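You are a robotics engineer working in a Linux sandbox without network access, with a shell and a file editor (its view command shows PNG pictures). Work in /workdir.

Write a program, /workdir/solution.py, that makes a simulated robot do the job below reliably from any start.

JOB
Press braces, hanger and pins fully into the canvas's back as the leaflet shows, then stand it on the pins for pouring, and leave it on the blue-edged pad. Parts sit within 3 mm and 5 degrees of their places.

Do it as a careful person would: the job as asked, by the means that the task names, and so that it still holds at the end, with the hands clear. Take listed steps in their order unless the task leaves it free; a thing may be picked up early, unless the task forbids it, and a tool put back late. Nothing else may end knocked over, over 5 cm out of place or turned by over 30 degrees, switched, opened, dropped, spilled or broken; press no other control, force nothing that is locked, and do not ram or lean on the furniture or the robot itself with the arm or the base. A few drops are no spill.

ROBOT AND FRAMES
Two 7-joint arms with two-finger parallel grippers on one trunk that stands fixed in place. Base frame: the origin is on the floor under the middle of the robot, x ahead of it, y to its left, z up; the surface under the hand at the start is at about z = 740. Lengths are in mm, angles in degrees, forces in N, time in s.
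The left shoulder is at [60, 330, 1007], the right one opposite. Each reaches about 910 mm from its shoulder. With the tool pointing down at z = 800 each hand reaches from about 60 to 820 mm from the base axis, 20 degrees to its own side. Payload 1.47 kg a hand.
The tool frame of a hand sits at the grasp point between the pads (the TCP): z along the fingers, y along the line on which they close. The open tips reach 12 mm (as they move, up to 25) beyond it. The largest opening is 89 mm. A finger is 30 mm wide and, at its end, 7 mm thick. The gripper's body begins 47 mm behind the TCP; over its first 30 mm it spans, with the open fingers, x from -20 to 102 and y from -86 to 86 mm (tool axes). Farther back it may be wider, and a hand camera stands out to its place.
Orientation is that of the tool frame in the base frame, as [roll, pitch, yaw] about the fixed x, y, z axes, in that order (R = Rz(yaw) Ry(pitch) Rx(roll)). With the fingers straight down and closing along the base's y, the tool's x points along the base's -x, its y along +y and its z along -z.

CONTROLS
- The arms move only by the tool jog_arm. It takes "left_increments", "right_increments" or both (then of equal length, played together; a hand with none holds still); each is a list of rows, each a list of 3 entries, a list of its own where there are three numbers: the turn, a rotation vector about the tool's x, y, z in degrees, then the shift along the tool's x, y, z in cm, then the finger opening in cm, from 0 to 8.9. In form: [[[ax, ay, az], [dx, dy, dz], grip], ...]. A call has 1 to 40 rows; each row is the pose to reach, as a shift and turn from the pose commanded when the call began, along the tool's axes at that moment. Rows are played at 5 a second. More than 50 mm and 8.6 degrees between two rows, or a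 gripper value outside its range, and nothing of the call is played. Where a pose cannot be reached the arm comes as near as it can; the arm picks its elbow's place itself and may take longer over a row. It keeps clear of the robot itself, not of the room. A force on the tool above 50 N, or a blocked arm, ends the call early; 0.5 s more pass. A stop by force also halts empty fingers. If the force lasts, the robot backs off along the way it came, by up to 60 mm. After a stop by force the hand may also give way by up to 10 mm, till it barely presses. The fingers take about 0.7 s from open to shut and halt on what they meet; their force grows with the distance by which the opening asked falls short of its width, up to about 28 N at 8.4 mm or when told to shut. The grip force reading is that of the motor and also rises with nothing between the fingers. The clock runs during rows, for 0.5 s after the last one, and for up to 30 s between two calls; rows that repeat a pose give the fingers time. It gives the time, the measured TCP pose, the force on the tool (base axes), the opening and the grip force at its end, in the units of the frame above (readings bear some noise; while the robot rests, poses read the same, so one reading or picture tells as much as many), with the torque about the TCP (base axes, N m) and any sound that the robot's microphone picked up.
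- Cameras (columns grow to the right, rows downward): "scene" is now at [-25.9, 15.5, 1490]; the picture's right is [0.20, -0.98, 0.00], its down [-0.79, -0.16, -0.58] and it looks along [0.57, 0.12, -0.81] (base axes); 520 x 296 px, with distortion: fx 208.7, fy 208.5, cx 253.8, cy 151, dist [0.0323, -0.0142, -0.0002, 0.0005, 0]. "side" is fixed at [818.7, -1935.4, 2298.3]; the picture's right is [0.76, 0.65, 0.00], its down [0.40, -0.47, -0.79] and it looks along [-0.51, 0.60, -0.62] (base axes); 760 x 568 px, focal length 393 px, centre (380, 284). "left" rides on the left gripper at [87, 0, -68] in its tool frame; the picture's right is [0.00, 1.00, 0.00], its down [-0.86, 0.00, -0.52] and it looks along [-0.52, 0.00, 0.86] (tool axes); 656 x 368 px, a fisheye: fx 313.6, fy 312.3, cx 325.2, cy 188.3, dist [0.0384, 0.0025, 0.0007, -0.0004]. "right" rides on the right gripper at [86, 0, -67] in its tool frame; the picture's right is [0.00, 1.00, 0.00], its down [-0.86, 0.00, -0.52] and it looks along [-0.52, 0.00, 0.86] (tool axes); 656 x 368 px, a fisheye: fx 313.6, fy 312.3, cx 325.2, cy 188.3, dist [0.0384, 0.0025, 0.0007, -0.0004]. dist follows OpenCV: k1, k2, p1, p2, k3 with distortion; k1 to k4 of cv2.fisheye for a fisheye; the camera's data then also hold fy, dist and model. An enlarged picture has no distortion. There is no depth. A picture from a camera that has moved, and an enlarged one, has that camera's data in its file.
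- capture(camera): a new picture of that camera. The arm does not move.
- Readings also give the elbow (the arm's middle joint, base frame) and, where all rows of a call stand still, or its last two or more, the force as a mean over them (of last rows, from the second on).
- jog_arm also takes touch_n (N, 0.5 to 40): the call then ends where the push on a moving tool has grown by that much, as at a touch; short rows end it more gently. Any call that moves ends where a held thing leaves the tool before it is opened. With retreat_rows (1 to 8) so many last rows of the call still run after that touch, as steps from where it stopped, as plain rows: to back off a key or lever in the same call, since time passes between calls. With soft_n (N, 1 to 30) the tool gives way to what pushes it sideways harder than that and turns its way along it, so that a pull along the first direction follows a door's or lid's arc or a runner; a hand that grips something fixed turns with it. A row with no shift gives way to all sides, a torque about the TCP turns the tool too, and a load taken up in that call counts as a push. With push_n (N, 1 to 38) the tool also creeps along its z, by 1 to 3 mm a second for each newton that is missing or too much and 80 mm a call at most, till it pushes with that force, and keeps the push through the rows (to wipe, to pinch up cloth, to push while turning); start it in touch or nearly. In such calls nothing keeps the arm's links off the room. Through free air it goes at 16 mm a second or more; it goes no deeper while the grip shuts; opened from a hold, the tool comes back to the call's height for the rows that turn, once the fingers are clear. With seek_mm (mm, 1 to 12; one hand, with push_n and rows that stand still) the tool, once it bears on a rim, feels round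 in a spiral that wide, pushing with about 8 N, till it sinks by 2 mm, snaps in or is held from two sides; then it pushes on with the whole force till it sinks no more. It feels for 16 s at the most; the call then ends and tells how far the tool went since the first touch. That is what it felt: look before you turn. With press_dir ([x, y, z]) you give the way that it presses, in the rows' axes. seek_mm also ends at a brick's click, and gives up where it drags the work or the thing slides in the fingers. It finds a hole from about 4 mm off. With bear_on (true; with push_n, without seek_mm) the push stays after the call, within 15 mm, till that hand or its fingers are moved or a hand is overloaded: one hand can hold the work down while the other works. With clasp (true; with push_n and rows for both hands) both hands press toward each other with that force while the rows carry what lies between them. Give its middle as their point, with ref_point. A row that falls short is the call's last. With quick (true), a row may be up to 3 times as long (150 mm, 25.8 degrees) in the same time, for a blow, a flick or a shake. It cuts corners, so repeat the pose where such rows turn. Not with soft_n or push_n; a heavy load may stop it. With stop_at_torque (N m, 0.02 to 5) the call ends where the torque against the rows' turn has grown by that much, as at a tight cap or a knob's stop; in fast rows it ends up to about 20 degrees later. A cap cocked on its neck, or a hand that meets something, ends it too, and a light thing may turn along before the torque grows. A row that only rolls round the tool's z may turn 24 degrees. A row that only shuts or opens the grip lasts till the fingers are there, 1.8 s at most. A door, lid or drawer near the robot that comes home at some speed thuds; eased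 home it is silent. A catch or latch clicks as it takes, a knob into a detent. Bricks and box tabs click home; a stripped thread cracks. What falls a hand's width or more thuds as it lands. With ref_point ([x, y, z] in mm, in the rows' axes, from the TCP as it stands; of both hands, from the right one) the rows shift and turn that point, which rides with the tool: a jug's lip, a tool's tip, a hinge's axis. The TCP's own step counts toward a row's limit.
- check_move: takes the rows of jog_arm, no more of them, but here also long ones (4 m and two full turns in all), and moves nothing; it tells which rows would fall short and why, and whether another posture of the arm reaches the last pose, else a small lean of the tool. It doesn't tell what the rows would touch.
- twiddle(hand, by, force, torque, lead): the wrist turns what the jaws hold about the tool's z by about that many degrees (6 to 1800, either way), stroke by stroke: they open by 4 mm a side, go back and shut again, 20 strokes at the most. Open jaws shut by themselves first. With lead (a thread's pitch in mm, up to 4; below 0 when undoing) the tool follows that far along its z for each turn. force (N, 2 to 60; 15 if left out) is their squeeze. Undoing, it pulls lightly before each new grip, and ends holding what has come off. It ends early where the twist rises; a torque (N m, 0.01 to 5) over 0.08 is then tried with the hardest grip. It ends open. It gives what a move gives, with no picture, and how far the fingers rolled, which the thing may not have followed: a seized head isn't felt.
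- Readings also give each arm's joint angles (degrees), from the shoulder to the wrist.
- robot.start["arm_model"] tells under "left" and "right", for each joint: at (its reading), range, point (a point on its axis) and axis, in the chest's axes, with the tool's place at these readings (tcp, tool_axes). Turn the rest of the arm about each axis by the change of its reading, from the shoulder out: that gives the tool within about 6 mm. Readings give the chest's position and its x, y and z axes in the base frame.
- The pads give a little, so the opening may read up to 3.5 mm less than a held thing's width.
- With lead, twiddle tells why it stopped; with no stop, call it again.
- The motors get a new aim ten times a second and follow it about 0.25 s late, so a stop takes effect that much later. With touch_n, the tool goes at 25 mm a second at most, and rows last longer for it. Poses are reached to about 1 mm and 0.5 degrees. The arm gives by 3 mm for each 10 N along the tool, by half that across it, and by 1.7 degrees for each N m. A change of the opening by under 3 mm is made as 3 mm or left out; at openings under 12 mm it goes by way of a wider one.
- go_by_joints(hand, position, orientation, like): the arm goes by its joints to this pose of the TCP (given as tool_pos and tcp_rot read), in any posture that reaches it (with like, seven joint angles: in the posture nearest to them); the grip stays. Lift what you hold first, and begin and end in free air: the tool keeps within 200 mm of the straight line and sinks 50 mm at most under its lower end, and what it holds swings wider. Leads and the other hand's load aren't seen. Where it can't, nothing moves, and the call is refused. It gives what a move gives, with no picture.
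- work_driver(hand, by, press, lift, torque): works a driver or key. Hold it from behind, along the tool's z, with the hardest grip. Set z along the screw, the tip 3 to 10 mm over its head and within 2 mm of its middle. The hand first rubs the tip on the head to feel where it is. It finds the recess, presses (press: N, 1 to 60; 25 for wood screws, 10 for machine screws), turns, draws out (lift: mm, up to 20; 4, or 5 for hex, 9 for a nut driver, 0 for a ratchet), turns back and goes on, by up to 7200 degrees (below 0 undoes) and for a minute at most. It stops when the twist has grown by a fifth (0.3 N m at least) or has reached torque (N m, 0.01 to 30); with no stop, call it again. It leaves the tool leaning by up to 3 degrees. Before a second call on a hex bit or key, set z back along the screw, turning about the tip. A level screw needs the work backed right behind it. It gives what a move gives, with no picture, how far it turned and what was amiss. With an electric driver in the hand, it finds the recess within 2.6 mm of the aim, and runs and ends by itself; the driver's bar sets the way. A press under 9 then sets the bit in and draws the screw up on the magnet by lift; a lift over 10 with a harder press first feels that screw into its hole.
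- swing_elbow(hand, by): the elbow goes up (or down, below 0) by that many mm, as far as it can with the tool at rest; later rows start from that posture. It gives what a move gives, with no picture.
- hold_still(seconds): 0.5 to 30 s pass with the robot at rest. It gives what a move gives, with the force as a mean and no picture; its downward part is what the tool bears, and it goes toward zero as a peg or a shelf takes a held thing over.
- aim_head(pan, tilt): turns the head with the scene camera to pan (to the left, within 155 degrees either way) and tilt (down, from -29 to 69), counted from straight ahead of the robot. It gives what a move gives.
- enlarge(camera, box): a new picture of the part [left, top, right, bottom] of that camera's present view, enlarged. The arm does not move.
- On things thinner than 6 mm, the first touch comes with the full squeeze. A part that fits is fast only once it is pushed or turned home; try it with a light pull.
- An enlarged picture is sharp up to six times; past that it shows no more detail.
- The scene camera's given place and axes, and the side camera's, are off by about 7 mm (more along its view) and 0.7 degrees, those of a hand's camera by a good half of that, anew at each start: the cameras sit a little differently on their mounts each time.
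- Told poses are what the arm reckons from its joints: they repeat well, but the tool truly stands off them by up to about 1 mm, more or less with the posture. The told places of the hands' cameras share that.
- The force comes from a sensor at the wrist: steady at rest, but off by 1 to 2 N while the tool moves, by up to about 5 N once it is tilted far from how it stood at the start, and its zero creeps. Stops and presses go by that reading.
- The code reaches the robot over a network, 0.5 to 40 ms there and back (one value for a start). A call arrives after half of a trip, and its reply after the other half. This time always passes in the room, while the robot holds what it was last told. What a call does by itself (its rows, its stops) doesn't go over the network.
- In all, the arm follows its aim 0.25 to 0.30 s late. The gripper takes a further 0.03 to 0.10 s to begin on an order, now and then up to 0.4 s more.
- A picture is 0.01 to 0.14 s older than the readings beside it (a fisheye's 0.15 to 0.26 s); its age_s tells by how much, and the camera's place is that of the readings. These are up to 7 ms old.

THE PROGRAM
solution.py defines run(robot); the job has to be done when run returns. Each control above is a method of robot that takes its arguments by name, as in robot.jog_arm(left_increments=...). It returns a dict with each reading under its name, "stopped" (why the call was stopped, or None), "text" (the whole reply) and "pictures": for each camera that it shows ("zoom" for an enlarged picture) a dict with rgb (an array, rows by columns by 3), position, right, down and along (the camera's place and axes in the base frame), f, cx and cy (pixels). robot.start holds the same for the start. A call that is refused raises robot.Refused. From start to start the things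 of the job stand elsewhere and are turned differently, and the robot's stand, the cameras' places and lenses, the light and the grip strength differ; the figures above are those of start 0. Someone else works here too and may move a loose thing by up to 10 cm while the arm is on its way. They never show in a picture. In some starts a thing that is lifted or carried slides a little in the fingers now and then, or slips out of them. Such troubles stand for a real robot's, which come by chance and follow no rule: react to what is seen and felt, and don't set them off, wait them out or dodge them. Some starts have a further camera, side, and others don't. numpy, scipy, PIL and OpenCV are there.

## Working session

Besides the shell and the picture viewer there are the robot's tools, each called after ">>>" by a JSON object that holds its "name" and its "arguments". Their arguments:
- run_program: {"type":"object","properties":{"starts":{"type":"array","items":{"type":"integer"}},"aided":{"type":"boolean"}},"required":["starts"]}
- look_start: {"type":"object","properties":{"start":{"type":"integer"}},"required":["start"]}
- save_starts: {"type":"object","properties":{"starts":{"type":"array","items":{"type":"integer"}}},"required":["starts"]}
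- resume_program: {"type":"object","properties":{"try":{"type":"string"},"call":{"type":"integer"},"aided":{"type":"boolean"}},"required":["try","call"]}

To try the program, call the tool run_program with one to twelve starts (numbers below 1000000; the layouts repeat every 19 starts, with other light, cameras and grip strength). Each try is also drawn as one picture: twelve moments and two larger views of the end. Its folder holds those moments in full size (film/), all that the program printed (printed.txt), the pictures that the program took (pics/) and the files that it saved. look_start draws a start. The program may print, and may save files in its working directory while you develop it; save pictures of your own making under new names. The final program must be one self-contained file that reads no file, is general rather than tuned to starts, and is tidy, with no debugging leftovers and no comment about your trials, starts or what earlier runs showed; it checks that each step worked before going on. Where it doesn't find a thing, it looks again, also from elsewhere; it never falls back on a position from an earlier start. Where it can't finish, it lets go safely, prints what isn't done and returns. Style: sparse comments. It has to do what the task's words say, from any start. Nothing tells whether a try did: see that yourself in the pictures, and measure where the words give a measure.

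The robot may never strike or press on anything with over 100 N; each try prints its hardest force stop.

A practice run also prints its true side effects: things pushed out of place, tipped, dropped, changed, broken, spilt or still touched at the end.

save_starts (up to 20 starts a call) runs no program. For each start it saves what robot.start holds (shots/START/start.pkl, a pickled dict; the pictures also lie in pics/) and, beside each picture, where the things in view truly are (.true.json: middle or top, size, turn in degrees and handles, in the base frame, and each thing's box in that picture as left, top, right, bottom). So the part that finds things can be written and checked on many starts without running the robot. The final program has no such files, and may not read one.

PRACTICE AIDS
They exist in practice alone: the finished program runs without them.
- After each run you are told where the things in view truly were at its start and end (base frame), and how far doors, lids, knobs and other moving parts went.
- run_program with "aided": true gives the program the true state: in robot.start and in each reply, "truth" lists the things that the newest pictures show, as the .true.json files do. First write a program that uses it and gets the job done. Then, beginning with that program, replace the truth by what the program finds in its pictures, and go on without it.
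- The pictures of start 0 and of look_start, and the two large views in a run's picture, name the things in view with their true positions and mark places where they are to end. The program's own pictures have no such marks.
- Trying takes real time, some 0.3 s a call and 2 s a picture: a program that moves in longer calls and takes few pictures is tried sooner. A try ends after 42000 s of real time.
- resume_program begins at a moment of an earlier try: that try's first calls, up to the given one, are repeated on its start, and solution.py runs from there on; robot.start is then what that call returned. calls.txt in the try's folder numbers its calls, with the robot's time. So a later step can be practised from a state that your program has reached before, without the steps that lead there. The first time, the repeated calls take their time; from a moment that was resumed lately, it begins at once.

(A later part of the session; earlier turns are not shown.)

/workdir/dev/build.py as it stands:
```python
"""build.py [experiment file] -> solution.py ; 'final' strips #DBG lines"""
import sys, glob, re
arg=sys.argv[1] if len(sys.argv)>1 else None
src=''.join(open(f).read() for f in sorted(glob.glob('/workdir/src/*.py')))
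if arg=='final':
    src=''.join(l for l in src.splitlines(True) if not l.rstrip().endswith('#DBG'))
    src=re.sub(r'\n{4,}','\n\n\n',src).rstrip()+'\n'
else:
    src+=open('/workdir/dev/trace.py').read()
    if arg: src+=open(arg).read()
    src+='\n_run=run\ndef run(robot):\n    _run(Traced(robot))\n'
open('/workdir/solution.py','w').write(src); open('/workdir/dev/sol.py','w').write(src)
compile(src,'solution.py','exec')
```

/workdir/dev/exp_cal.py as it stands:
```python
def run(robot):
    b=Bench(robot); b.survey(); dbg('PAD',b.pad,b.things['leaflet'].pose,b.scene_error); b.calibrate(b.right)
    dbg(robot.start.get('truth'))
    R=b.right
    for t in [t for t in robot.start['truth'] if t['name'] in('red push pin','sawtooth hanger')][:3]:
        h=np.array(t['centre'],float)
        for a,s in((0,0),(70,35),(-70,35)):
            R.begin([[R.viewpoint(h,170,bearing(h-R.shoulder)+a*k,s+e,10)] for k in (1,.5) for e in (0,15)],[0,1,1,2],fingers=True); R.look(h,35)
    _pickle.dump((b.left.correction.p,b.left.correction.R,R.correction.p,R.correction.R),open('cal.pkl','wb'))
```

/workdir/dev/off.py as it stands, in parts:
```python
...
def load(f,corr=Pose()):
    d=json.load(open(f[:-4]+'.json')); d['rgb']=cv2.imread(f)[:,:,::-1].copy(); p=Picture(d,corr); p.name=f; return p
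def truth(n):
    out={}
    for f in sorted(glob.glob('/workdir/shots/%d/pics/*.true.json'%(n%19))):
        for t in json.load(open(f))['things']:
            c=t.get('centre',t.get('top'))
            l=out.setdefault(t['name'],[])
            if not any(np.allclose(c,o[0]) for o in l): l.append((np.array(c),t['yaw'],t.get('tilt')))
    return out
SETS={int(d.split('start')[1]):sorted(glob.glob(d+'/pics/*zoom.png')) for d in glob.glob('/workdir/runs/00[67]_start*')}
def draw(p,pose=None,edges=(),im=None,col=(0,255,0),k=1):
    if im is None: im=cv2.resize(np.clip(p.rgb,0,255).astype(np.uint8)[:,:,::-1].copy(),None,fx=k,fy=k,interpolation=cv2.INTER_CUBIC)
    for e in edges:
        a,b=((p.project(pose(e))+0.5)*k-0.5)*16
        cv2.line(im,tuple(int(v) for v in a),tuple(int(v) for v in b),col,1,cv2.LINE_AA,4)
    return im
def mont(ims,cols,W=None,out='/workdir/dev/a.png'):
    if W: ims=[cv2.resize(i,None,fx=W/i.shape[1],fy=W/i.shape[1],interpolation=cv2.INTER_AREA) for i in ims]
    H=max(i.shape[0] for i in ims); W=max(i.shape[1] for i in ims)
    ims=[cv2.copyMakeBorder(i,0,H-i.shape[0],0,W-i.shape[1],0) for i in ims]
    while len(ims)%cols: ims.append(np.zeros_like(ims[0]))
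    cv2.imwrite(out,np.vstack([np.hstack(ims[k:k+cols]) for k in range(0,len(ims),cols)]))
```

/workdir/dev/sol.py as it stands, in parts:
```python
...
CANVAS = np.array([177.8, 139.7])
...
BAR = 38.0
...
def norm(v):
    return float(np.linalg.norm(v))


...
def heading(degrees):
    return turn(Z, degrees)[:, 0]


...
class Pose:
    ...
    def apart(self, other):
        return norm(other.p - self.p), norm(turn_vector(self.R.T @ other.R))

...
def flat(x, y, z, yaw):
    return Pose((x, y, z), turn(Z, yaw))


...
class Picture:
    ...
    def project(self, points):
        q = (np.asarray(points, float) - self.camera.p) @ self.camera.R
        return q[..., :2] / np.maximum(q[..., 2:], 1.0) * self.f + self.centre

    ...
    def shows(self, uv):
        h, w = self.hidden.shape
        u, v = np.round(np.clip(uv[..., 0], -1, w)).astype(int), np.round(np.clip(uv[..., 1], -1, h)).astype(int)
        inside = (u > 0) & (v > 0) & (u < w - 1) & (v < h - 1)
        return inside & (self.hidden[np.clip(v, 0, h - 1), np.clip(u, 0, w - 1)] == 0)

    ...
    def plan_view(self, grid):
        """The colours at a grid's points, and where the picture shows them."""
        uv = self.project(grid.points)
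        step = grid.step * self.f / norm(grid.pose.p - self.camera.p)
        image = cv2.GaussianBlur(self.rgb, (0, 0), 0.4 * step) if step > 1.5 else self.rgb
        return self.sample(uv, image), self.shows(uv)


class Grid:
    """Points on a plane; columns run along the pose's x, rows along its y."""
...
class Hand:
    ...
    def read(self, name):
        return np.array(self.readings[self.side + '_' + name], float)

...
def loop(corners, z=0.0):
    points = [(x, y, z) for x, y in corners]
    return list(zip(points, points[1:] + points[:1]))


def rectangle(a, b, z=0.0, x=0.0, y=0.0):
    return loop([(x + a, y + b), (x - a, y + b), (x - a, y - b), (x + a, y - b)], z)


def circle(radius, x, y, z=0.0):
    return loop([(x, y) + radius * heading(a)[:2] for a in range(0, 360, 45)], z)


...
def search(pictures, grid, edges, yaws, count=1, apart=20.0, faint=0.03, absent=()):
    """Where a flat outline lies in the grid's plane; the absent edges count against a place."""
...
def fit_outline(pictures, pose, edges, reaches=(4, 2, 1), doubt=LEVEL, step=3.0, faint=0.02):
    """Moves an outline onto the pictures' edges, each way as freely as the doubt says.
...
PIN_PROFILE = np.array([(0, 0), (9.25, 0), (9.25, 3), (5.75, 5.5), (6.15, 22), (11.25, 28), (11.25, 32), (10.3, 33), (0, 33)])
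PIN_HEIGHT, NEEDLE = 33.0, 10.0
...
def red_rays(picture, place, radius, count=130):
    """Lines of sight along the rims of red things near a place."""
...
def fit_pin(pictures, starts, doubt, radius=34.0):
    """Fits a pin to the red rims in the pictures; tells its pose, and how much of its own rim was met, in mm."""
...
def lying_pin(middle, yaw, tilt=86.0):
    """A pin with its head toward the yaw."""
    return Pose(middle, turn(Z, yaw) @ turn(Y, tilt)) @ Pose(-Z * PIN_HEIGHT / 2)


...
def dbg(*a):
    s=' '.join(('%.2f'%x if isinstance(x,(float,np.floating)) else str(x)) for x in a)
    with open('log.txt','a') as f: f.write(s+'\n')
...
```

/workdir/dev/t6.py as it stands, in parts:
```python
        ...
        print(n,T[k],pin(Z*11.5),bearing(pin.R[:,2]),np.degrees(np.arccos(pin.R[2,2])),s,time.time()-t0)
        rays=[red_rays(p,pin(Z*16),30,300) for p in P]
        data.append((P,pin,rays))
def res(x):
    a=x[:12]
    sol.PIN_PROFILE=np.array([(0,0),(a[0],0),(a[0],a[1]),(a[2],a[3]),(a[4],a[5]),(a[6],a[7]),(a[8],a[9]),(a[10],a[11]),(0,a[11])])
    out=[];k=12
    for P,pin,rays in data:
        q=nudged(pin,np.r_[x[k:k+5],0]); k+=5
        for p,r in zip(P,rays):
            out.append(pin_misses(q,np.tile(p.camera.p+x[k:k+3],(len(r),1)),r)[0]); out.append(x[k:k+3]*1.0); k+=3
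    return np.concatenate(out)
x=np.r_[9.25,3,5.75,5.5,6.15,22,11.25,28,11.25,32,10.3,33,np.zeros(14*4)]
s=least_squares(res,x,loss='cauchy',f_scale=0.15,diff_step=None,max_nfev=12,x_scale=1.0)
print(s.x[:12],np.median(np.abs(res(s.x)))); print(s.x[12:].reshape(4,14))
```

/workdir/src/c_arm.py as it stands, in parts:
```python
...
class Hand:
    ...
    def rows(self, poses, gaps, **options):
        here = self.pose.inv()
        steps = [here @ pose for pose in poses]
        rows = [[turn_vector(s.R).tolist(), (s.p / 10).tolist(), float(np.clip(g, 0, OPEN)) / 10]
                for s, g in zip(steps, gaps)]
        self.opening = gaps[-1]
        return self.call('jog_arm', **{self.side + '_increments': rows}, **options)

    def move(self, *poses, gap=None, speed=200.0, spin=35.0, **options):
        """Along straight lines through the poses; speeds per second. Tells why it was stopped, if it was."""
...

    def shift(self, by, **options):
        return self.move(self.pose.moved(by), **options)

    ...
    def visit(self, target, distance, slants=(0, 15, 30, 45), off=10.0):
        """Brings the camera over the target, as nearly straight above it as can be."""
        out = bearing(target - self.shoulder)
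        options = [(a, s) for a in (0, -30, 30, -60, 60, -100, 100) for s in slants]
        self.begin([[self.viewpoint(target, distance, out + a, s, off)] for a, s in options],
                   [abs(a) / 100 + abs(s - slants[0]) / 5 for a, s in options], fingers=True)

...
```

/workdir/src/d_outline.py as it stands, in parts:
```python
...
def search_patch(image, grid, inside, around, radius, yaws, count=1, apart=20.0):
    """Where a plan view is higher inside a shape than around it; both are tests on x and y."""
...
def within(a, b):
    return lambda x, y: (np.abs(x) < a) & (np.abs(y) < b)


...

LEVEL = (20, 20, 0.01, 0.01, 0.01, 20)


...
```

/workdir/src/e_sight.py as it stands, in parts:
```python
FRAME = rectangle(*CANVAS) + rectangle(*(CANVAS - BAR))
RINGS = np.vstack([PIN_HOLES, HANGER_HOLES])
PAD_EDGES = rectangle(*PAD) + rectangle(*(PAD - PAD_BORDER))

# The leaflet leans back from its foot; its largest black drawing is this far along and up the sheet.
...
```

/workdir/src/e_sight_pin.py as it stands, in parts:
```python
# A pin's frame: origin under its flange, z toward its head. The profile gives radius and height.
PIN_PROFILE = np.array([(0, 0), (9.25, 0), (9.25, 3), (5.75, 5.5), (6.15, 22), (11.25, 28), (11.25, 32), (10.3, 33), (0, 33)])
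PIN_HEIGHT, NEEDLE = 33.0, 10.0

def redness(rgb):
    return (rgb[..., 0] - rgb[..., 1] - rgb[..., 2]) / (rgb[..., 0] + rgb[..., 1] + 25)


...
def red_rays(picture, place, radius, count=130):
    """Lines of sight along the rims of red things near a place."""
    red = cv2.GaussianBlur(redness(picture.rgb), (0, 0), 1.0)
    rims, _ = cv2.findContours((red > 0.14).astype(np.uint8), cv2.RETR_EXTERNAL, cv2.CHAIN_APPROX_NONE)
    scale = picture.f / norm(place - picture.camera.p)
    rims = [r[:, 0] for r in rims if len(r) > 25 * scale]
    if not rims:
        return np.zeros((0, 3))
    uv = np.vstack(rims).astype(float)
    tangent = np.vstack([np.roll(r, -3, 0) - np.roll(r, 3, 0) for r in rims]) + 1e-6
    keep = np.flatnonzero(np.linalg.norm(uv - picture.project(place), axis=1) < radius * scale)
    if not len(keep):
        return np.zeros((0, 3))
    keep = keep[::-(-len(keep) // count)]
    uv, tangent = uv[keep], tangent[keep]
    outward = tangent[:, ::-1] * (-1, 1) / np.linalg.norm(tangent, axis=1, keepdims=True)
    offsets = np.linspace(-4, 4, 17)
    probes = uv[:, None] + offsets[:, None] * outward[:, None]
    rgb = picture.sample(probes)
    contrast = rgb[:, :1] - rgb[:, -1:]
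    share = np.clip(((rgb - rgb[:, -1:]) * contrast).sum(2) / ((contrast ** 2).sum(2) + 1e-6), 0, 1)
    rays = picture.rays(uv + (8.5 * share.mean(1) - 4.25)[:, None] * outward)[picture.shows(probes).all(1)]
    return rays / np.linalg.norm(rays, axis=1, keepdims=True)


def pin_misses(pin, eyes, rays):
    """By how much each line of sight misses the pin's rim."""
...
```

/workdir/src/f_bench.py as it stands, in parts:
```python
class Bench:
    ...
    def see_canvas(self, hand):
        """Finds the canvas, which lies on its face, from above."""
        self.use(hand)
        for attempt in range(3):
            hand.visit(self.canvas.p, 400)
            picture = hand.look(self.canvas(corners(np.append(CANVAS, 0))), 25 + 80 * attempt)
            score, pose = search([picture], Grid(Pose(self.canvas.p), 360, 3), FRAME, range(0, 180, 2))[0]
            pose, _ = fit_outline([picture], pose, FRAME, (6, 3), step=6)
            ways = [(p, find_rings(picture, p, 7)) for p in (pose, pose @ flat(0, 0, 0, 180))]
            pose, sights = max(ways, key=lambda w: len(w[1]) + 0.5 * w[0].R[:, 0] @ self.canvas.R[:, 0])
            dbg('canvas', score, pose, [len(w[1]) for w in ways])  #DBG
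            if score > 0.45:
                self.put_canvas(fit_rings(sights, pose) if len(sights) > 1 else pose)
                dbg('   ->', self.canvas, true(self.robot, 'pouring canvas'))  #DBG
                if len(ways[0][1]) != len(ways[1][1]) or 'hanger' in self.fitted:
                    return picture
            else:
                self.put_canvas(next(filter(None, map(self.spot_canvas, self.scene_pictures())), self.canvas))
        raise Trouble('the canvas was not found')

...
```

```bash
cd /workdir/dev && cat >> off.py <<'EOF'
def draw_pin(p,pin,im=None,col=(0,255,0)):
    E=[e for r,z in sol.PIN_PROFILE[1:-1] for e in loop([r*heading(a)[:2] for a in range(0,360,10)],z)]+[((0,0,0),(0,0,-NEEDLE))]
    return draw(p,pin,E,im,col)
EOF
cat > t7.py <<'EOF'
from off import *
import pickle
ims=[]
for n,idx in ((10,(0,)),(5,(1,))):
    d='/workdir/runs/009_start%d/'%n; c=pickle.load(open(d+'cal.pkl','rb')); corr=Pose(c[2],c[3])
    fs=sorted(glob.glob(d+'pics/*zoom.png'))[-6:]; T=truth(n)['red push pin']
    for k in idx:
        P=[load(f,corr) for f in fs[3*k:3*k+3]]; t0=time.time()
        pin,s=fit_pin(P,[lying_pin(T[k][0],y) for y in range(0,360,60)],(10,10,10,30,30,0.01))
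        for p in P:
            im=draw_pin(p,pin)
            for u in p.project(p.camera.p+100*red_rays(p,pin(Z*16),30)): cv2.circle(im,tuple(np.round(u).astype(int).tolist()),2,(255,255,0),-1)
            ims.append(im)
mont(ims,3,560)
EOF
python3 t7.py
```

```text
(no output)
```

View /workdir/dev/a.png

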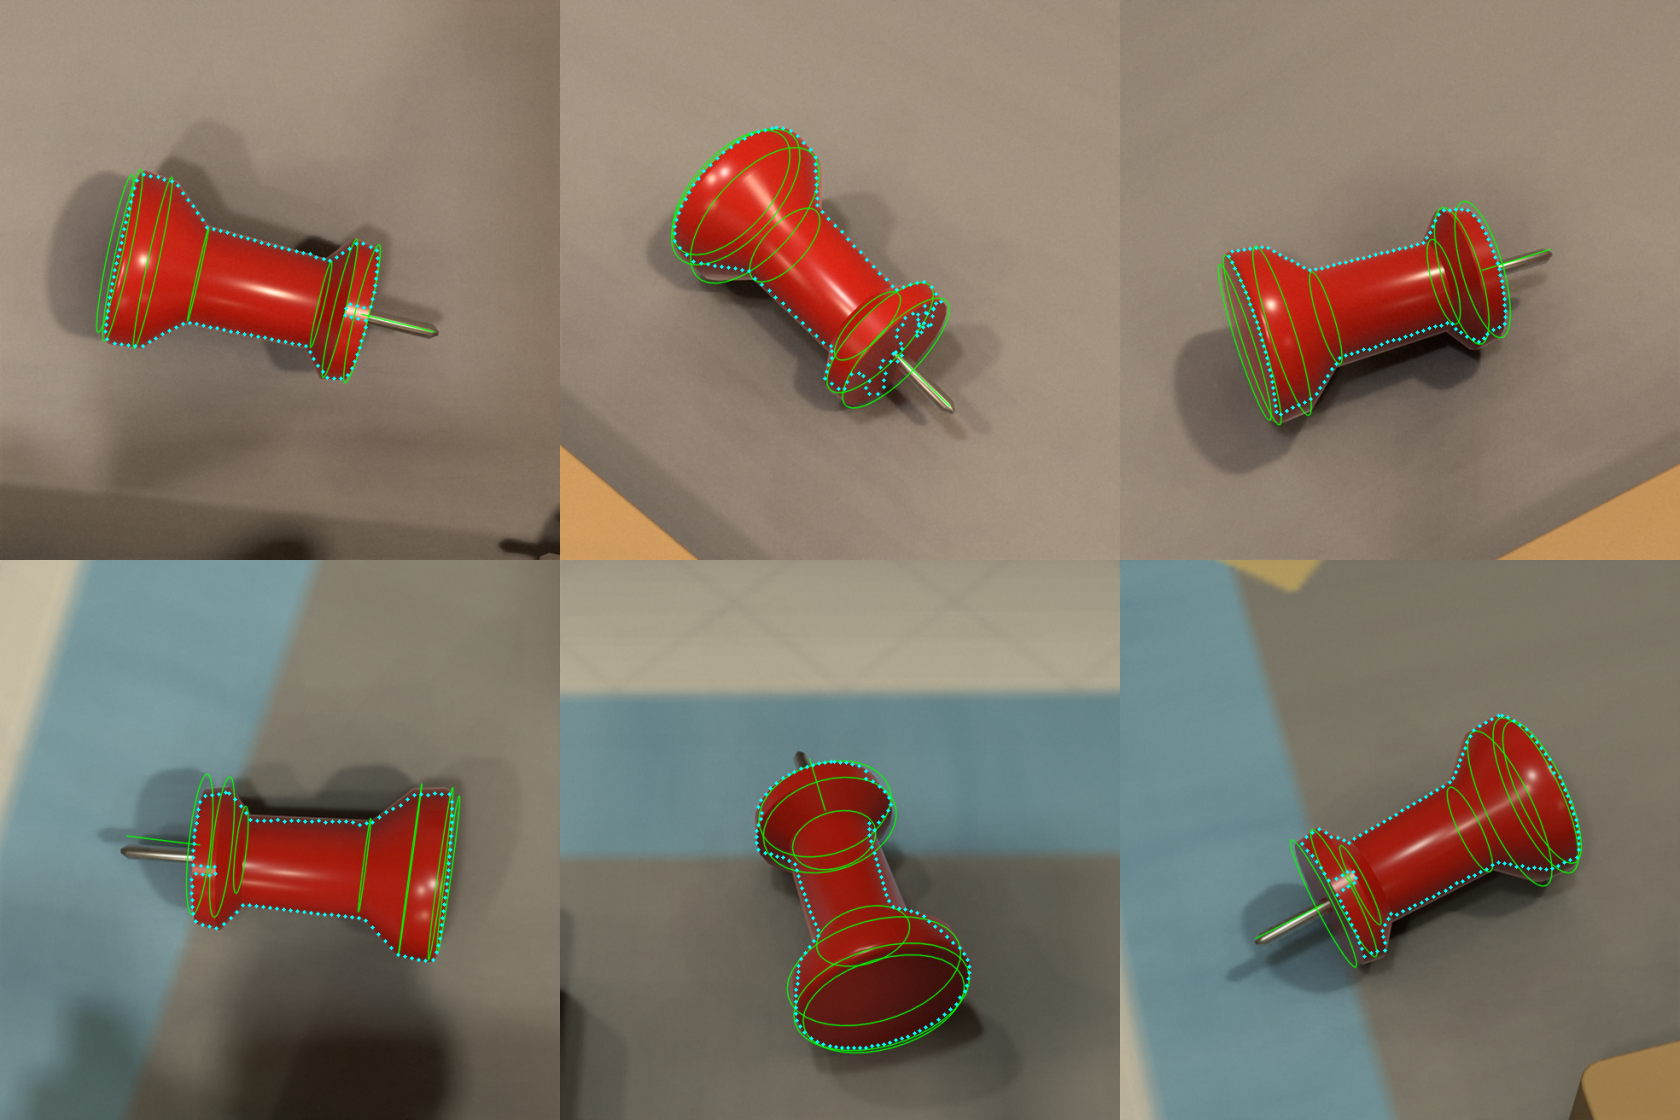

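```bash
cd /workdir && python3 - <<'EOF'
s=open('src/e_sight_pin.py').read()
s=s.replace('''    return (rgb[..., 0] - rgb[..., 1] - rgb[..., 2]) / (rgb[..., 0] + rgb[..., 1] + 25)
''','''    red = (rgb[..., 0] - 2 * rgb[..., 1] + rgb[..., 2]) / (rgb[..., 0] + rgb[..., 1] + 25)
    return red - np.median(red[red < 0.2])
''')
s=s.replace('''    red = cv2.GaussianBlur(redness(picture.rgb), (0, 0), 1.0)
    rims, _ = cv2.findContours((red > 0.14).astype(np.uint8), cv2.RETR_EXTERNAL, cv2.CHAIN_APPROX_NONE)''','''    red = cv2.GaussianBlur(redness(picture.rgb), (0, 0), 1.2)
    rims, _ = cv2.findContours((red > 0.11).astype(np.uint8), cv2.RETR_EXTERNAL, cv2.CHAIN_APPROX_NONE)''')
s=s.replace("(6.15, 22), (11.25, 28), (11.25, 32), (10.3, 33), (0, 33)","(6.15, 21.8), (11, 27.5), (11.4, 31.2), (10.6, 32), (0, 32)").replace("33.0, 10.0","32.0, 10.5")
open('src/e_sight_pin.py','w').write(s)
s=open('dev/t6.py').read()
s=s.replace("x=np.r_[9.25,3,5.75,5.5,6.15,22,11.25,28,11.25,32,10.3,33,np.zeros(14*4)]","x0=np.r_[9.25,3,5.75,5.5,6.15,21.8,11,27.5,11.4,31.2,10.6,32,np.zeros(14*4)];x=x0")
s=s.replace("out=[];k=12","out=[(x[:12]-x0[:12])*0.15];k=12").replace("x[k:k+3]*1.0","x[k:k+3]*0.15").replace("loss='cauchy',f_scale=0.15,diff_step=None,max_nfev=12,x_scale=1.0","loss='soft_l1',f_scale=0.2,max_nfev=10,jac=jac")
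s=s.replace("s=least_squares","def jac(x):\n    r=res(x); return np.stack([(res(x+0.03*d)-r)/0.03 for d in np.eye(len(x))],1)\ns=least_squares")
s=s.replace("rays=[red_rays(p,pin(Z*16),30,300) for p in P]","rays=[red_rays(p,pin(Z*16),30,150) for p in P]; rays=[r[np.abs(pin_misses(pin,np.tile(p.camera.p,(len(r),1)),r)[0])<1.8] for p,r in zip(P,rays)]")
open('dev/t6.py','w').write(s)
EOF
python3 dev/build.py dev/exp_cal.py && cd dev && python3 t7.py && timeout 500 python3 t6.py
```

```text
10 (array([ 821., -363.,  750.]), -32.0, 86) [ 821.43 -361.86  749.78] 73.98509709363077 84.87932098059852 0.9195710455764075 1.408463716506958
10 (array([ 655., -488.,  750.]), -24.0, 86) [ 655.44 -486.37  750.11] 82.16183850199782 85.82042832483357 0.953551912568306 1.2009670734405518
5 (array([ 548., -229.,  750.]), 141.0, 86) [ 547.53 -230.74  749.66] -128.39060036776468 86.44064886382537 0.6739130434782609 1.2863411903381348
5 (array([758., -79., 750.]), 31.0, 86) [758.47 -80.94 750.1 ] -75.1581537739357 84.98793246054971 0.8820375335120644 1.348698377609253
[ 9.13  3.05  5.95  5.87  6.42 21.78 10.81 26.79 11.18 31.02 10.48 31.7 ] 0.043608087471217756
[[-0.21  0.16  0.02 -0.02  0.37 -0.1  -0.   -0.24 -0.08  0.09 -0.62 -0.04 -0.4  -0.13]
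 [-0.52 -0.14  0.59 -0.2  -0.75  0.3   0.29 -0.07  0.35  0.73  0.11 -0.02  0.06  0.07]
 [-0.34  0.07  0.47 -0.29 -0.72  0.18 -0.33 -0.43 -0.16  0.35 -0.58 -0.07 -0.07  0.69]
 [-0.59  0.09  0.26 -0.36  0.29  0.59  0.1   0.01  0.1   0.37 -0.15  0.08 -0.03  0.39]]
```

View /workdir/dev/a.png

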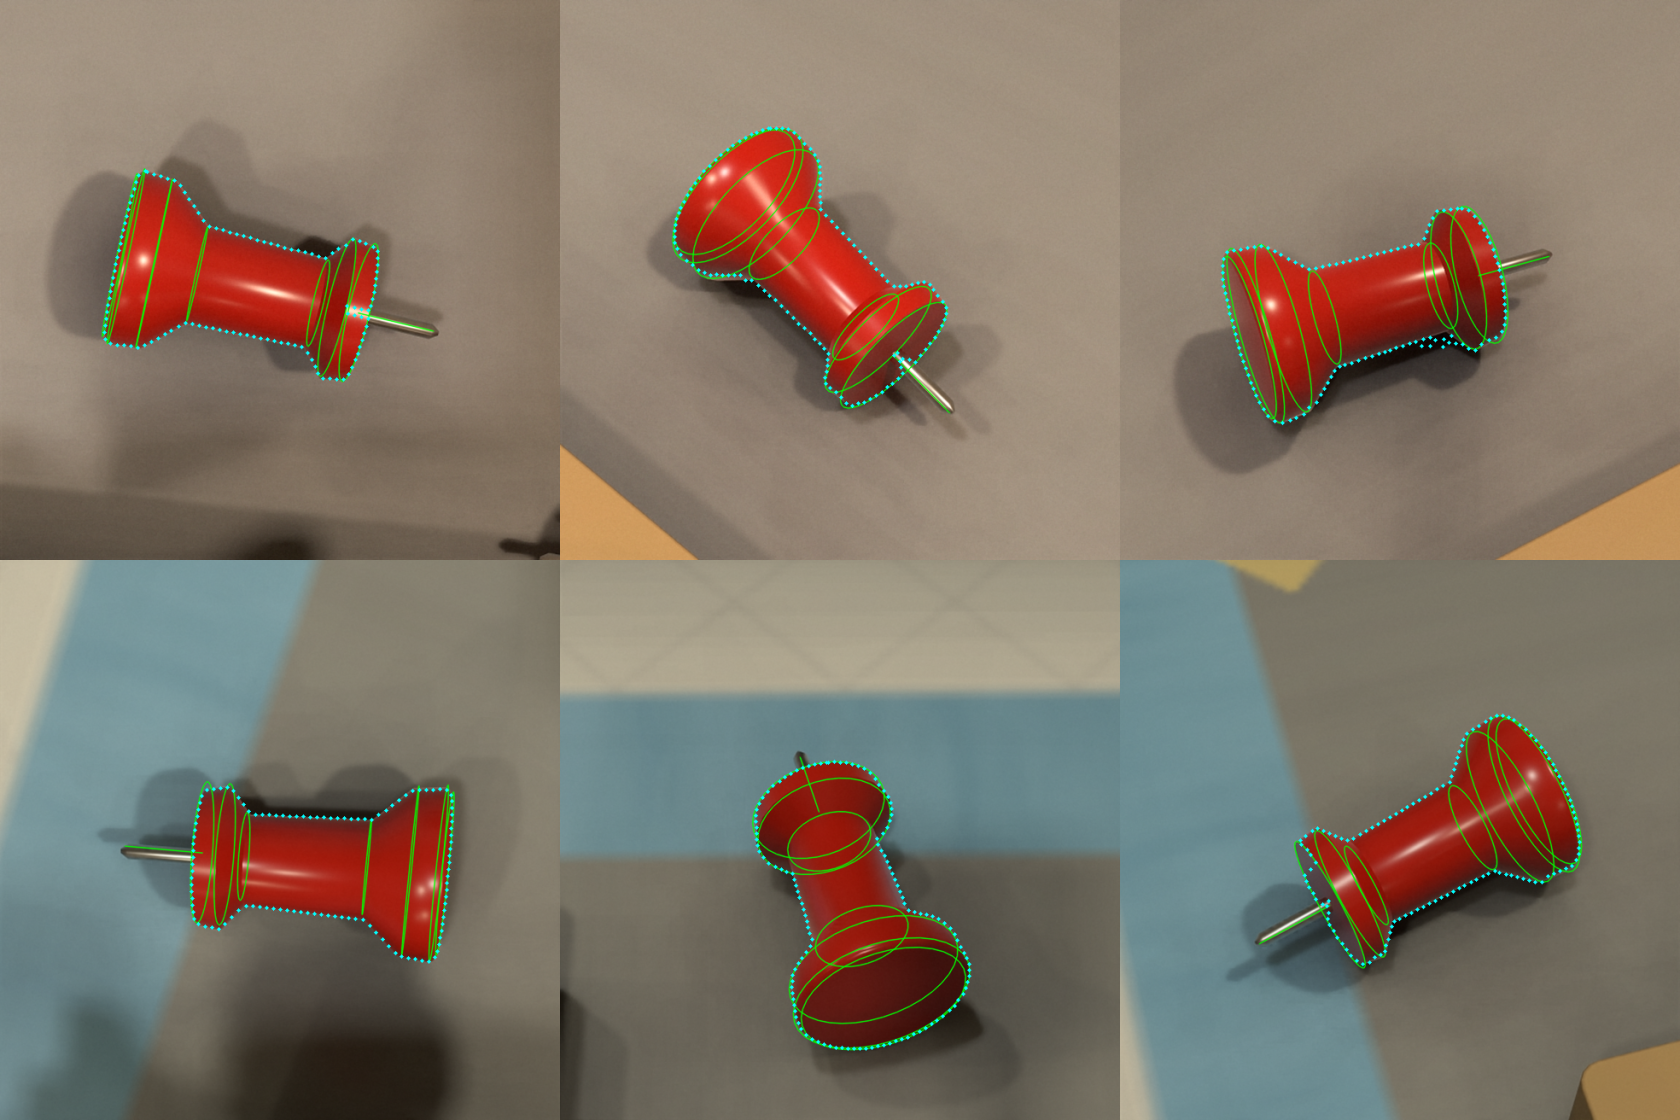

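```bash
cd /workdir && python3 - <<'EOF'
import re
s=open('src/e_sight_pin.py').read()
s=re.sub(r"PIN_PROFILE = .*\n","PIN_PROFILE = np.array([(0, 0), (9.1, 0), (9.1, 3.05), (5.95, 5.85), (6.4, 21.8), (10.8, 26.8), (11.2, 31.0),\n                        (10.5, 31.75), (0, 31.75)])\n",s,1).replace("32.0, 10.5","31.75, 11.2")
open('src/e_sight_pin.py','w').write(s)
s=open('src/f_bench.py').read()
s=s.replace("hand.visit(self.canvas.p, 400)","hand.visit(self.canvas.p, 400, off=2)")
open('src/f_bench.py','w').write(s)
s=open('src/c_arm.py').read()
s=s.replace('''    def shift(self, by, **options):''','''    def settle(self, pose, tries=3):
        """Closes in on a pose as finely as the arm can."""
        for _ in range(tries):
            length, angle = self.pose.apart(pose)
            if length < 0.35 and angle < 0.2:
                return
            self.move(pose)

    def feel(self, pose, force=6.0):
        """Slowly toward a pose, until something is touched; tells how far short it stopped."""
        self.move(pose, speed=25, spin=10, touch_n=force)
        return norm(pose.p - self.pose.p)

    def push(self, force, poses, way=-Z, **options):
        """Bears along a way with a force while passing the poses."""
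        return self.rows(poses, [self.opening] * len(poses), push_n=force, press_dir=(way @ self.pose.R).tolist(), **options)

    def shift(self, by, **options):''')
open('src/c_arm.py','w').write(s)
s=open('src/e_sight.py').read()
s=s.replace('''FRAME = rectangle(*CANVAS) + rectangle(*(CANVAS - BAR))
''','''FRAME = rectangle(*CANVAS) + rectangle(*(CANVAS - BAR))
POCKETS = [edge for yaw, inner, end in ((0, 139.8, 153.8), (90, 101.7, 115.4), (180, 139.8, 153.8), (270, 101.7, 115.4))
           for edge in flat(0, 0, 0, yaw)(loop([(inner, 12.85), (end, 12.85), (end, -12.85), (inner, -12.85)])[:3])]
''')
s+='''# A brace's frame: origin in the middle of its upper face, x along it.
Brace = namedtuple('Brace', 'name half seat')
LONG = Brace('long brace', np.array([153.5, 12.5, 5.0]), Pose())
SHORT = Brace('short brace', np.array([115.0, 12.5, 5.0]), flat(0, 0, 0, 90))


def brace_edges(brace):
    edges = rectangle(*brace.half[:2])
    return edges + 3 * edges[1::2]


def find_brace(picture, brace, grid):
    a, b, _ = brace.half
    beyond = [((s * (a + 6), y, 0), (s * (a + 46), y, 0)) for s in (1, -1) for y in (b, -b)]
    within_it = [((-a, y, 0), (a, y, 0)) for y in (-5, 5)]
    fits = []
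    for score, pose in search([picture], grid, brace_edges(brace), np.arange(0, 180, 1.5), 4, 12, absent=beyond + within_it):
        pose, share = fit_outline([picture], pose, brace_edges(brace), (4, 2, 1), (5, 5, 10, 0.01, 0.01, 3))
        colours = [picture.plan_view(Grid(pose @ Pose((x, 0, 0)), (20, 8), 2))[0].mean((0, 1)) for x in (22 - a, a - 22)]
        wooden = all(red > 1.35 * blue and red > 1.1 * green for red, green, blue in colours)
        fits.append((pose, (score + share) / 2 * wooden))
    dbg(brace.name, fits)  #DBG
    return max(fits, key=lambda fit: fit[1])


'''
open('src/e_sight.py','w').write(s)
EOF
python3 dev/build.py dev/exp_cal.py && cd dev && cat > t3.py <<'EOF'
from off import *
sol.dbg=lambda n,f: print('  ',n,[(round(s,2),p.p.round().tolist()) for p,s in f])
for n in sorted(SETS):
    P=[load(f) for f in SETS[n]]; T=truth(n); t0=time.time()
    pad=T['blue-edged pad'][0][0]
    g=Grid(flat(pad[0],pad[1]+340,770,0),(230,170),2)
    for b in (LONG,SHORT):
        p,s=find_brace(P[3],b,g); print(n,b.name,p.p-T[b.name][0][0],round(s,2),round(time.time()-t0,1))
EOF
python3 t3.py
```

```text
   long brace [(np.float64(0.55), [463.0, 317.0, 775.0]), (np.float64(0.76), [691.0, 327.0, 763.0]), (np.float64(0.57), [433.0, 318.0, 766.0]), (np.float64(0.0), [656.0, 207.0, 779.0])]
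3 long brace [-2.91 -0.12 -1.99] 0.76 1.3
   short brace [(np.float64(0.82), [690.0, 271.0, 766.0]), (np.float64(0.0), [743.0, 299.0, 783.0]), (np.float64(0.55), [432.0, 357.0, 764.0]), (np.float64(0.54), [701.0, 301.0, 768.0])]
3 short brace [-1.29 -0.23  0.72] 0.82 2.4
   long brace [(np.float64(0.82), [645.0, 516.0, 771.0]), (np.float64(0.0), [657.0, 404.0, 773.0]), (np.float64(0.0), [640.0, 403.0, 771.0]), (np.float64(0.0), [652.0, 378.0, 770.0])]
5 long brace [-2.5   0.39  5.51] 0.82 1.3
   short brace [(np.float64(0.82), [661.0, 462.0, 770.0]), (np.float64(0.0), [692.0, 503.0, 770.0]), (np.float64(0.0), [703.0, 507.0, 773.0]), (np.float64(0.58), [642.0, 489.0, 768.0])]
5 short brace [-2.44  0.44  4.98] 0.82 2.5
   long brace [(np.float64(0.76), [561.0, 545.0, 772.0]), (np.float64(0.0), [614.0, 408.0, 776.0]), (np.float64(0.0), [541.0, 526.0, 772.0]), (np.float64(0.0), [594.0, 407.0, 775.0])]
8 long brace [2.73 2.   6.56] 0.76 1.4
   short brace [(np.float64(0.82), [540.0, 493.0, 771.0]), (np.float64(0.0), [602.0, 502.0, 772.0]), (np.float64(0.58), [566.0, 516.0, 772.0]), (np.float64(0.0), [514.0, 536.0, 779.0])]
8 short brace [3.02 2.   6.33] 0.82 2.4
   long brace [(np.float64(0.79), [634.0, 343.0, 767.0]), (np.float64(0.0), [643.0, 316.0, 772.0]), (np.float64(0.0), [629.0, 318.0, 770.0]), (np.float64(0.0), [503.0, 313.0, 771.0])]
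10 long brace [-9.4   1.82  1.74] 0.79 1.3
   short brace [(np.float64(0.81), [626.0, 287.0, 766.0]), (np.float64(0.0), [687.0, 310.0, 774.0]), (np.float64(0.49), [591.0, 322.0, 770.0]), (np.float64(0.0), [606.0, 321.0, 775.0])]
10 short brace [-8.9   1.42  1.45] 0.81 2.5
   long brace [(np.float64(0.6), [384.0, 349.0, 767.0]), (np.float64(0.0), [414.0, 354.0, 775.0]), (np.float64(0.0), [608.0, 257.0, 778.0]), (np.float64(0.74), [692.0, 359.0, 763.0])]
12 long brace [-0.38  0.37 -2.17] 0.74 1.3
   short brace [(np.float64(0.57), [383.0, 389.0, 765.0]), (np.float64(0.68), [696.0, 335.0, 774.0]), (np.float64(0.67), [680.0, 335.0, 773.0]), (np.float64(0.68), [654.0, 360.0, 766.0])]
12 short brace [ 3.91 31.69  8.6 ] 0.68 2.3
   long brace [(np.float64(0.82), [580.0, 504.0, 767.0]), (np.float64(0.0), [547.0, 445.0, 764.0]), (np.float64(0.0), [551.0, 472.0, 772.0]), (np.float64(0.0), [622.0, 451.0, 763.0])]
13 long brace [-1.23  3.06  1.89] 0.82 1.2
   short brace [(np.float64(0.87), [584.0, 448.0, 766.0]), (np.float64(0.52), [569.0, 473.0, 780.0]), (np.float64(0.0), [539.0, 469.0, 789.0]), (np.float64(0.0), [636.0, 478.0, 774.0])]
13 short brace [-1.61  3.26  1.35] 0.87 2.1
   long brace [(np.float64(0.82), [470.0, 480.0, 765.0]), (np.float64(0.0), [504.0, 354.0, 780.0]), (np.float64(0.0), [518.0, 353.0, 775.0]), (np.float64(0.0), [447.0, 422.0, 764.0])]
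14 long brace [-1.83 -1.91  0.29] 0.82 1.3
   short brace [(np.float64(0.85), [474.0, 424.0, 765.0]), (np.float64(0.5), [461.0, 452.0, 775.0]), (np.float64(0.0), [528.0, 459.0, 780.0]), (np.float64(0.0), [430.0, 452.0, 778.0])]
14 short brace [-2.07 -1.82  0.22] 0.85 2.4
   long brace [(np.float64(0.0), [499.0, 371.0, 772.0]), (np.float64(0.74), [498.0, 397.0, 773.0]), (np.float64(0.0), [520.0, 371.0, 770.0]), (np.float64(0.0), [487.0, 369.0, 773.0])]
16 long brace [ 1.78 -1.41  7.65] 0.74 1.5
   short brace [(np.float64(0.0), [464.0, 361.0, 776.0]), (np.float64(0.78), [509.0, 342.0, 773.0]), (np.float64(0.0), [556.0, 380.0, 773.0]), (np.float64(0.0), [453.0, 360.0, 772.0])]
16 short brace [ 1.84 -1.28  7.62] 0.78 2.7
   long brace [(np.float64(0.54), [440.0, 394.0, 771.0]), (np.float64(0.0), [506.0, 260.0, 788.0]), (np.float64(0.53), [478.0, 378.0, 772.0]), (np.float64(0.0), [492.0, 258.0, 777.0])]
18 long brace [-49.61  -5.22   5.75] 0.54 1.4
   short brace [(np.float64(0.59), [530.0, 356.0, 771.0]), (np.float64(0.6), [494.0, 371.0, 772.0]), (np.float64(0.78), [469.0, 348.0, 768.0]), (np.float64(0.57), [442.0, 393.0, 776.0])]
18 short brace [0.92 1.38 3.49] 0.78 2.6<stdin>:3: DeprecationWarning: 'count' is passed as positional argument
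```

```bash
cd /workdir/dev && cat > t3.py <<'EOF'
from off import *
ims=[]
for n in sorted(SETS):
    p=load(SETS[n][3]); T=truth(n)
    c=T['brace rest'][0][0] if 'brace rest' in T else T['long brace'][0][0]-[0,28,0]
    g=Grid(flat(c[0],c[1],770,90),(110,200),1)
    rgb=p.plan_view(g)[0]; w=(rgb[...,0]-rgb[...,2]); 
    ims.append(np.vstack([rgb[:,:,::-1],np.dstack([np.clip(w*1.8,0,255)]*3)]).astype(np.uint8))
mont(ims,9,190)
EOF
python3 t3.py
```

```text
(no output)
```

View /workdir/dev/a.png

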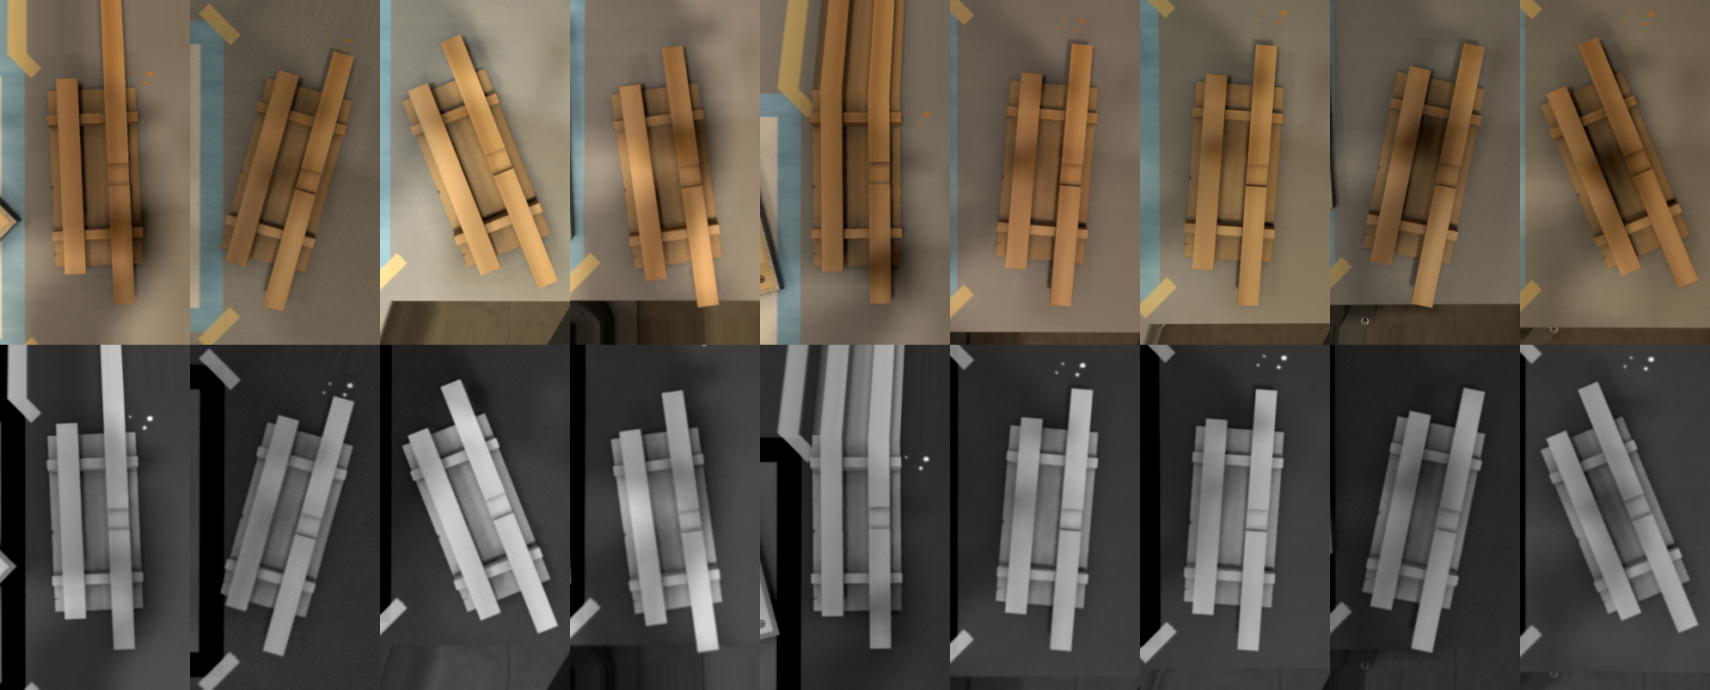

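```bash
cd /workdir && python3 - <<'EOF'
s=open('src/e_sight.py').read()
i=s.index('def find_brace'); 
s=s[:i]+'''def woodiness(rgb):
    return np.log(np.maximum(rgb[..., 0] - rgb[..., 2], 0) + 25)


def find_brace(picture, brace, grid):
    """The brace's pose, and how well the faintest of its sides and ends shows."""
    a, b, _ = brace.half
    rgb, shown = picture.plan_view(grid)
    wood, yaws = woodiness(rgb), np.arange(0, 180, 1.5)
    beyond = [((s * (a + 6), y, 0), (s * (a + 46), y, 0)) for s in (1, -1) for y in (b, -b)]
    found = search([picture], grid, brace_edges(brace), yaws, 4, 12, absent=beyond)
    found += search_patch(np.where(shown, wood, np.median(wood)), grid, within(a, b), within(a + 30, b + 8), a + 35, yaws, 4, 12)
    fits = []
    for _, pose in found:
        pose, _ = fit_outline([picture], pose, brace_edges(brace), (8, 4, 2, 1), (8, 5, 10, 0.01, 0.01, 3))
        ends = [Grid(pose @ Pose((x, 0, 0)), (8, 8), 2) for x in (a - 12, 12 - a, a + 12, -a - 12)]
        level = [woodiness(picture.plan_view(g)[0]).mean() for g in ends]
        wooden = min(level[:2]) > np.median(wood[shown]) + 0.1 and min(np.subtract(level[:2], level[2:])) > -0.15
        fits.append((pose, wooden * min(fit_outline([picture], pose, [e], (1.2,), FIXED, 2)[1] for e in rectangle(a, b))))
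    dbg(brace.name, [(round(s, 2), p.p.round().tolist()) for p, s in fits])  #DBG
    return max(fits, key=lambda fit: fit[1])


'''
open('src/e_sight.py','w').write(s)
s=open('src/d_outline.py').read()
s=s.replace("LEVEL = (20, 20, 0.01, 0.01, 0.01, 20)\n","LEVEL, FIXED = (20, 20, 0.01, 0.01, 0.01, 20), (0.01,) * 6\n")
open('src/d_outline.py','w').write(s)
EOF
python3 dev/build.py dev/exp_cal.py && cd dev && cat > t3.py <<'EOF'
from off import *
sol.dbg=lambda n,f: print('  ',[(float(s),int(p[0]),int(p[1])) for s,p in f])
for n in sorted(SETS):
    P=[load(f) for f in SETS[n]]; T=truth(n); t0=time.time()
    pad=T['blue-edged pad'][0][0]
    g=Grid(flat(pad[0],pad[1]+340,770,0),(230,170),2)
    for b in (LONG,SHORT):
        p,s=find_brace(P[3],b,g); print(n,b.name,p.p-T[b.name][0][0],round(s,2),round(time.time()-t0,1))
EOF
python3 t3.py
```

```text
   [(0.0, 691, 327), (0.0, 463, 317), (0.0, 651, 273), (0.0, 728, 269), (0.0, 731, 151), (0.0, 577, 152), (0.0, 873, 292), (0.0, 873, 328)]
3 long brace [-2.94 -0.11 -2.09] 0.0 1.8
   [(0.94, 690, 271), (0.0, 743, 299), (0.04, 701, 270), (0.1, 676, 271), (0.0, 873, 254), (0.0, 873, 366), (0.0, 536, 150), (0.0, 768, 151)]
3 short brace [-1.29 -0.23  0.72] 0.94 3.3
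   [(0.87, 645, 516), (0.58, 652, 378), (0.0, 678, 379), (0.0, 656, 404), (0.0, 733, 352), (0.0, 577, 351), (0.0, 750, 352), (0.0, 576, 669)]
5 long brace [-2.5   0.39  5.51] 0.87 1.7
   [(0.81, 661, 462), (0.14, 690, 378), (0.0, 703, 507), (0.0, 612, 480), (0.0, 771, 353), (0.0, 539, 350), (0.0, 538, 668), (0.0, 873, 566)]
5 short brace [-2.44  0.44  4.99] 0.81 3.3
   [(0.84, 561, 545), (0.0, 613, 406), (0.0, 607, 379), (0.0, 594, 407), (0.0, 683, 352), (0.0, 387, 494), (0.0, 821, 492), (0.0, 822, 528)]
8 long brace [2.73 2.01 6.55] 0.84 1.8
   [(0.89, 540, 493), (0.0, 610, 499), (0.07, 529, 497), (0.0, 651, 407), (0.0, 720, 352), (0.0, 822, 454), (0.0, 386, 453), (0.0, 386, 564)]
8 short brace [3.02 2.   6.33] 0.89 3.5
   [(0.88, 634, 343), (0.0, 715, 207), (0.0, 665, 282), (0.0, 699, 208), (0.0, 783, 152), (0.0, 628, 467), (0.0, 628, 151), (0.0, 923, 292)]
10 long brace [-9.4   1.82  1.74] 0.88 1.9
   [(0.9, 626, 287), (0.18, 711, 186), (0.0, 603, 291), (0.17, 675, 182), (0.0, 820, 151), (0.0, 589, 467), (0.0, 487, 363), (0.0, 923, 254)]
10 short brace [-8.9   1.42  1.46] 0.9 3.4
   [(0.16, 604, 227), (0.0, 414, 354), (0.0, 607, 258), (0.0, 590, 256), (0.0, 684, 202), (0.0, 527, 203), (0.0, 697, 202), (0.0, 513, 203)]
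12 long brace [ -87.62 -131.99    2.03] 0.16 1.7
   [(0.0, 691, 303), (0.11, 654, 360), (0.0, 668, 230), (0.0, 677, 303), (0.0, 722, 202), (0.0, 487, 203), (0.0, 823, 304), (0.0, 823, 416)]
12 short brace [-38.34  56.69   0.86] 0.11 3.2
   [(0.9, 580, 504), (0.0, 618, 359), (0.0, 604, 358), (0.0, 547, 445), (0.0, 682, 302), (0.0, 526, 302), (0.0, 386, 442), (0.0, 823, 478)]
13 long brace [-1.23  3.06  1.89] 0.9 1.7
   [(0.89, 584, 448), (0.0, 614, 334), (0.06, 540, 501), (0.0, 539, 469), (0.0, 724, 302), (0.0, 492, 301), (0.0, 823, 404), (0.0, 823, 516)]
13 short brace [-1.61  3.26  1.36] 0.89 3.3
   [(0.91, 470, 480), (0.0, 449, 479), (0.0, 497, 361), (0.0, 503, 325), (0.0, 585, 301), (0.0, 426, 618), (0.0, 723, 478), (0.0, 723, 442)]
14 long brace [-1.83 -1.91  0.29] 0.91 1.9
   [(0.9, 474, 424), (0.0, 429, 448), (0.0, 419, 449), (0.0, 410, 476), (0.0, 622, 302), (0.0, 388, 618), (0.0, 723, 516), (0.0, 723, 404)]
14 short brace [-2.07 -1.82  0.22] 0.9 3.5
   [(0.88, 498, 397), (0.16, 488, 395), (0.0, 499, 340), (0.0, 501, 368), (0.0, 632, 202), (0.0, 478, 202), (0.0, 773, 342), (0.0, 773, 378)]
16 long brace [ 1.78 -1.41  7.65] 0.88 1.8
   [(0.91, 509, 342), (0.0, 464, 361), (0.2, 457, 389), (0.0, 453, 361), (0.0, 670, 201), (0.0, 439, 202), (0.0, 335, 418), (0.0, 773, 304)]
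16 short brace [ 1.84 -1.28  7.62] 0.91 3.3
   [(0.81, 490, 400), (0.0, 509, 257), (0.0, 492, 257), (0.0, 434, 362), (0.0, 428, 202), (0.0, 581, 202), (0.0, 723, 378), (0.0, 723, 342)]
18 long brace [0.44 0.94 3.94] 0.81 1.7
   [(0.87, 469, 348), (0.0, 531, 356), (0.0, 550, 256), (0.0, 419, 257), (0.0, 387, 202), (0.0, 617, 202), (0.0, 723, 304), (0.0, 723, 416)]
18 short brace [0.92 1.38 3.49] 0.87 3.2
```

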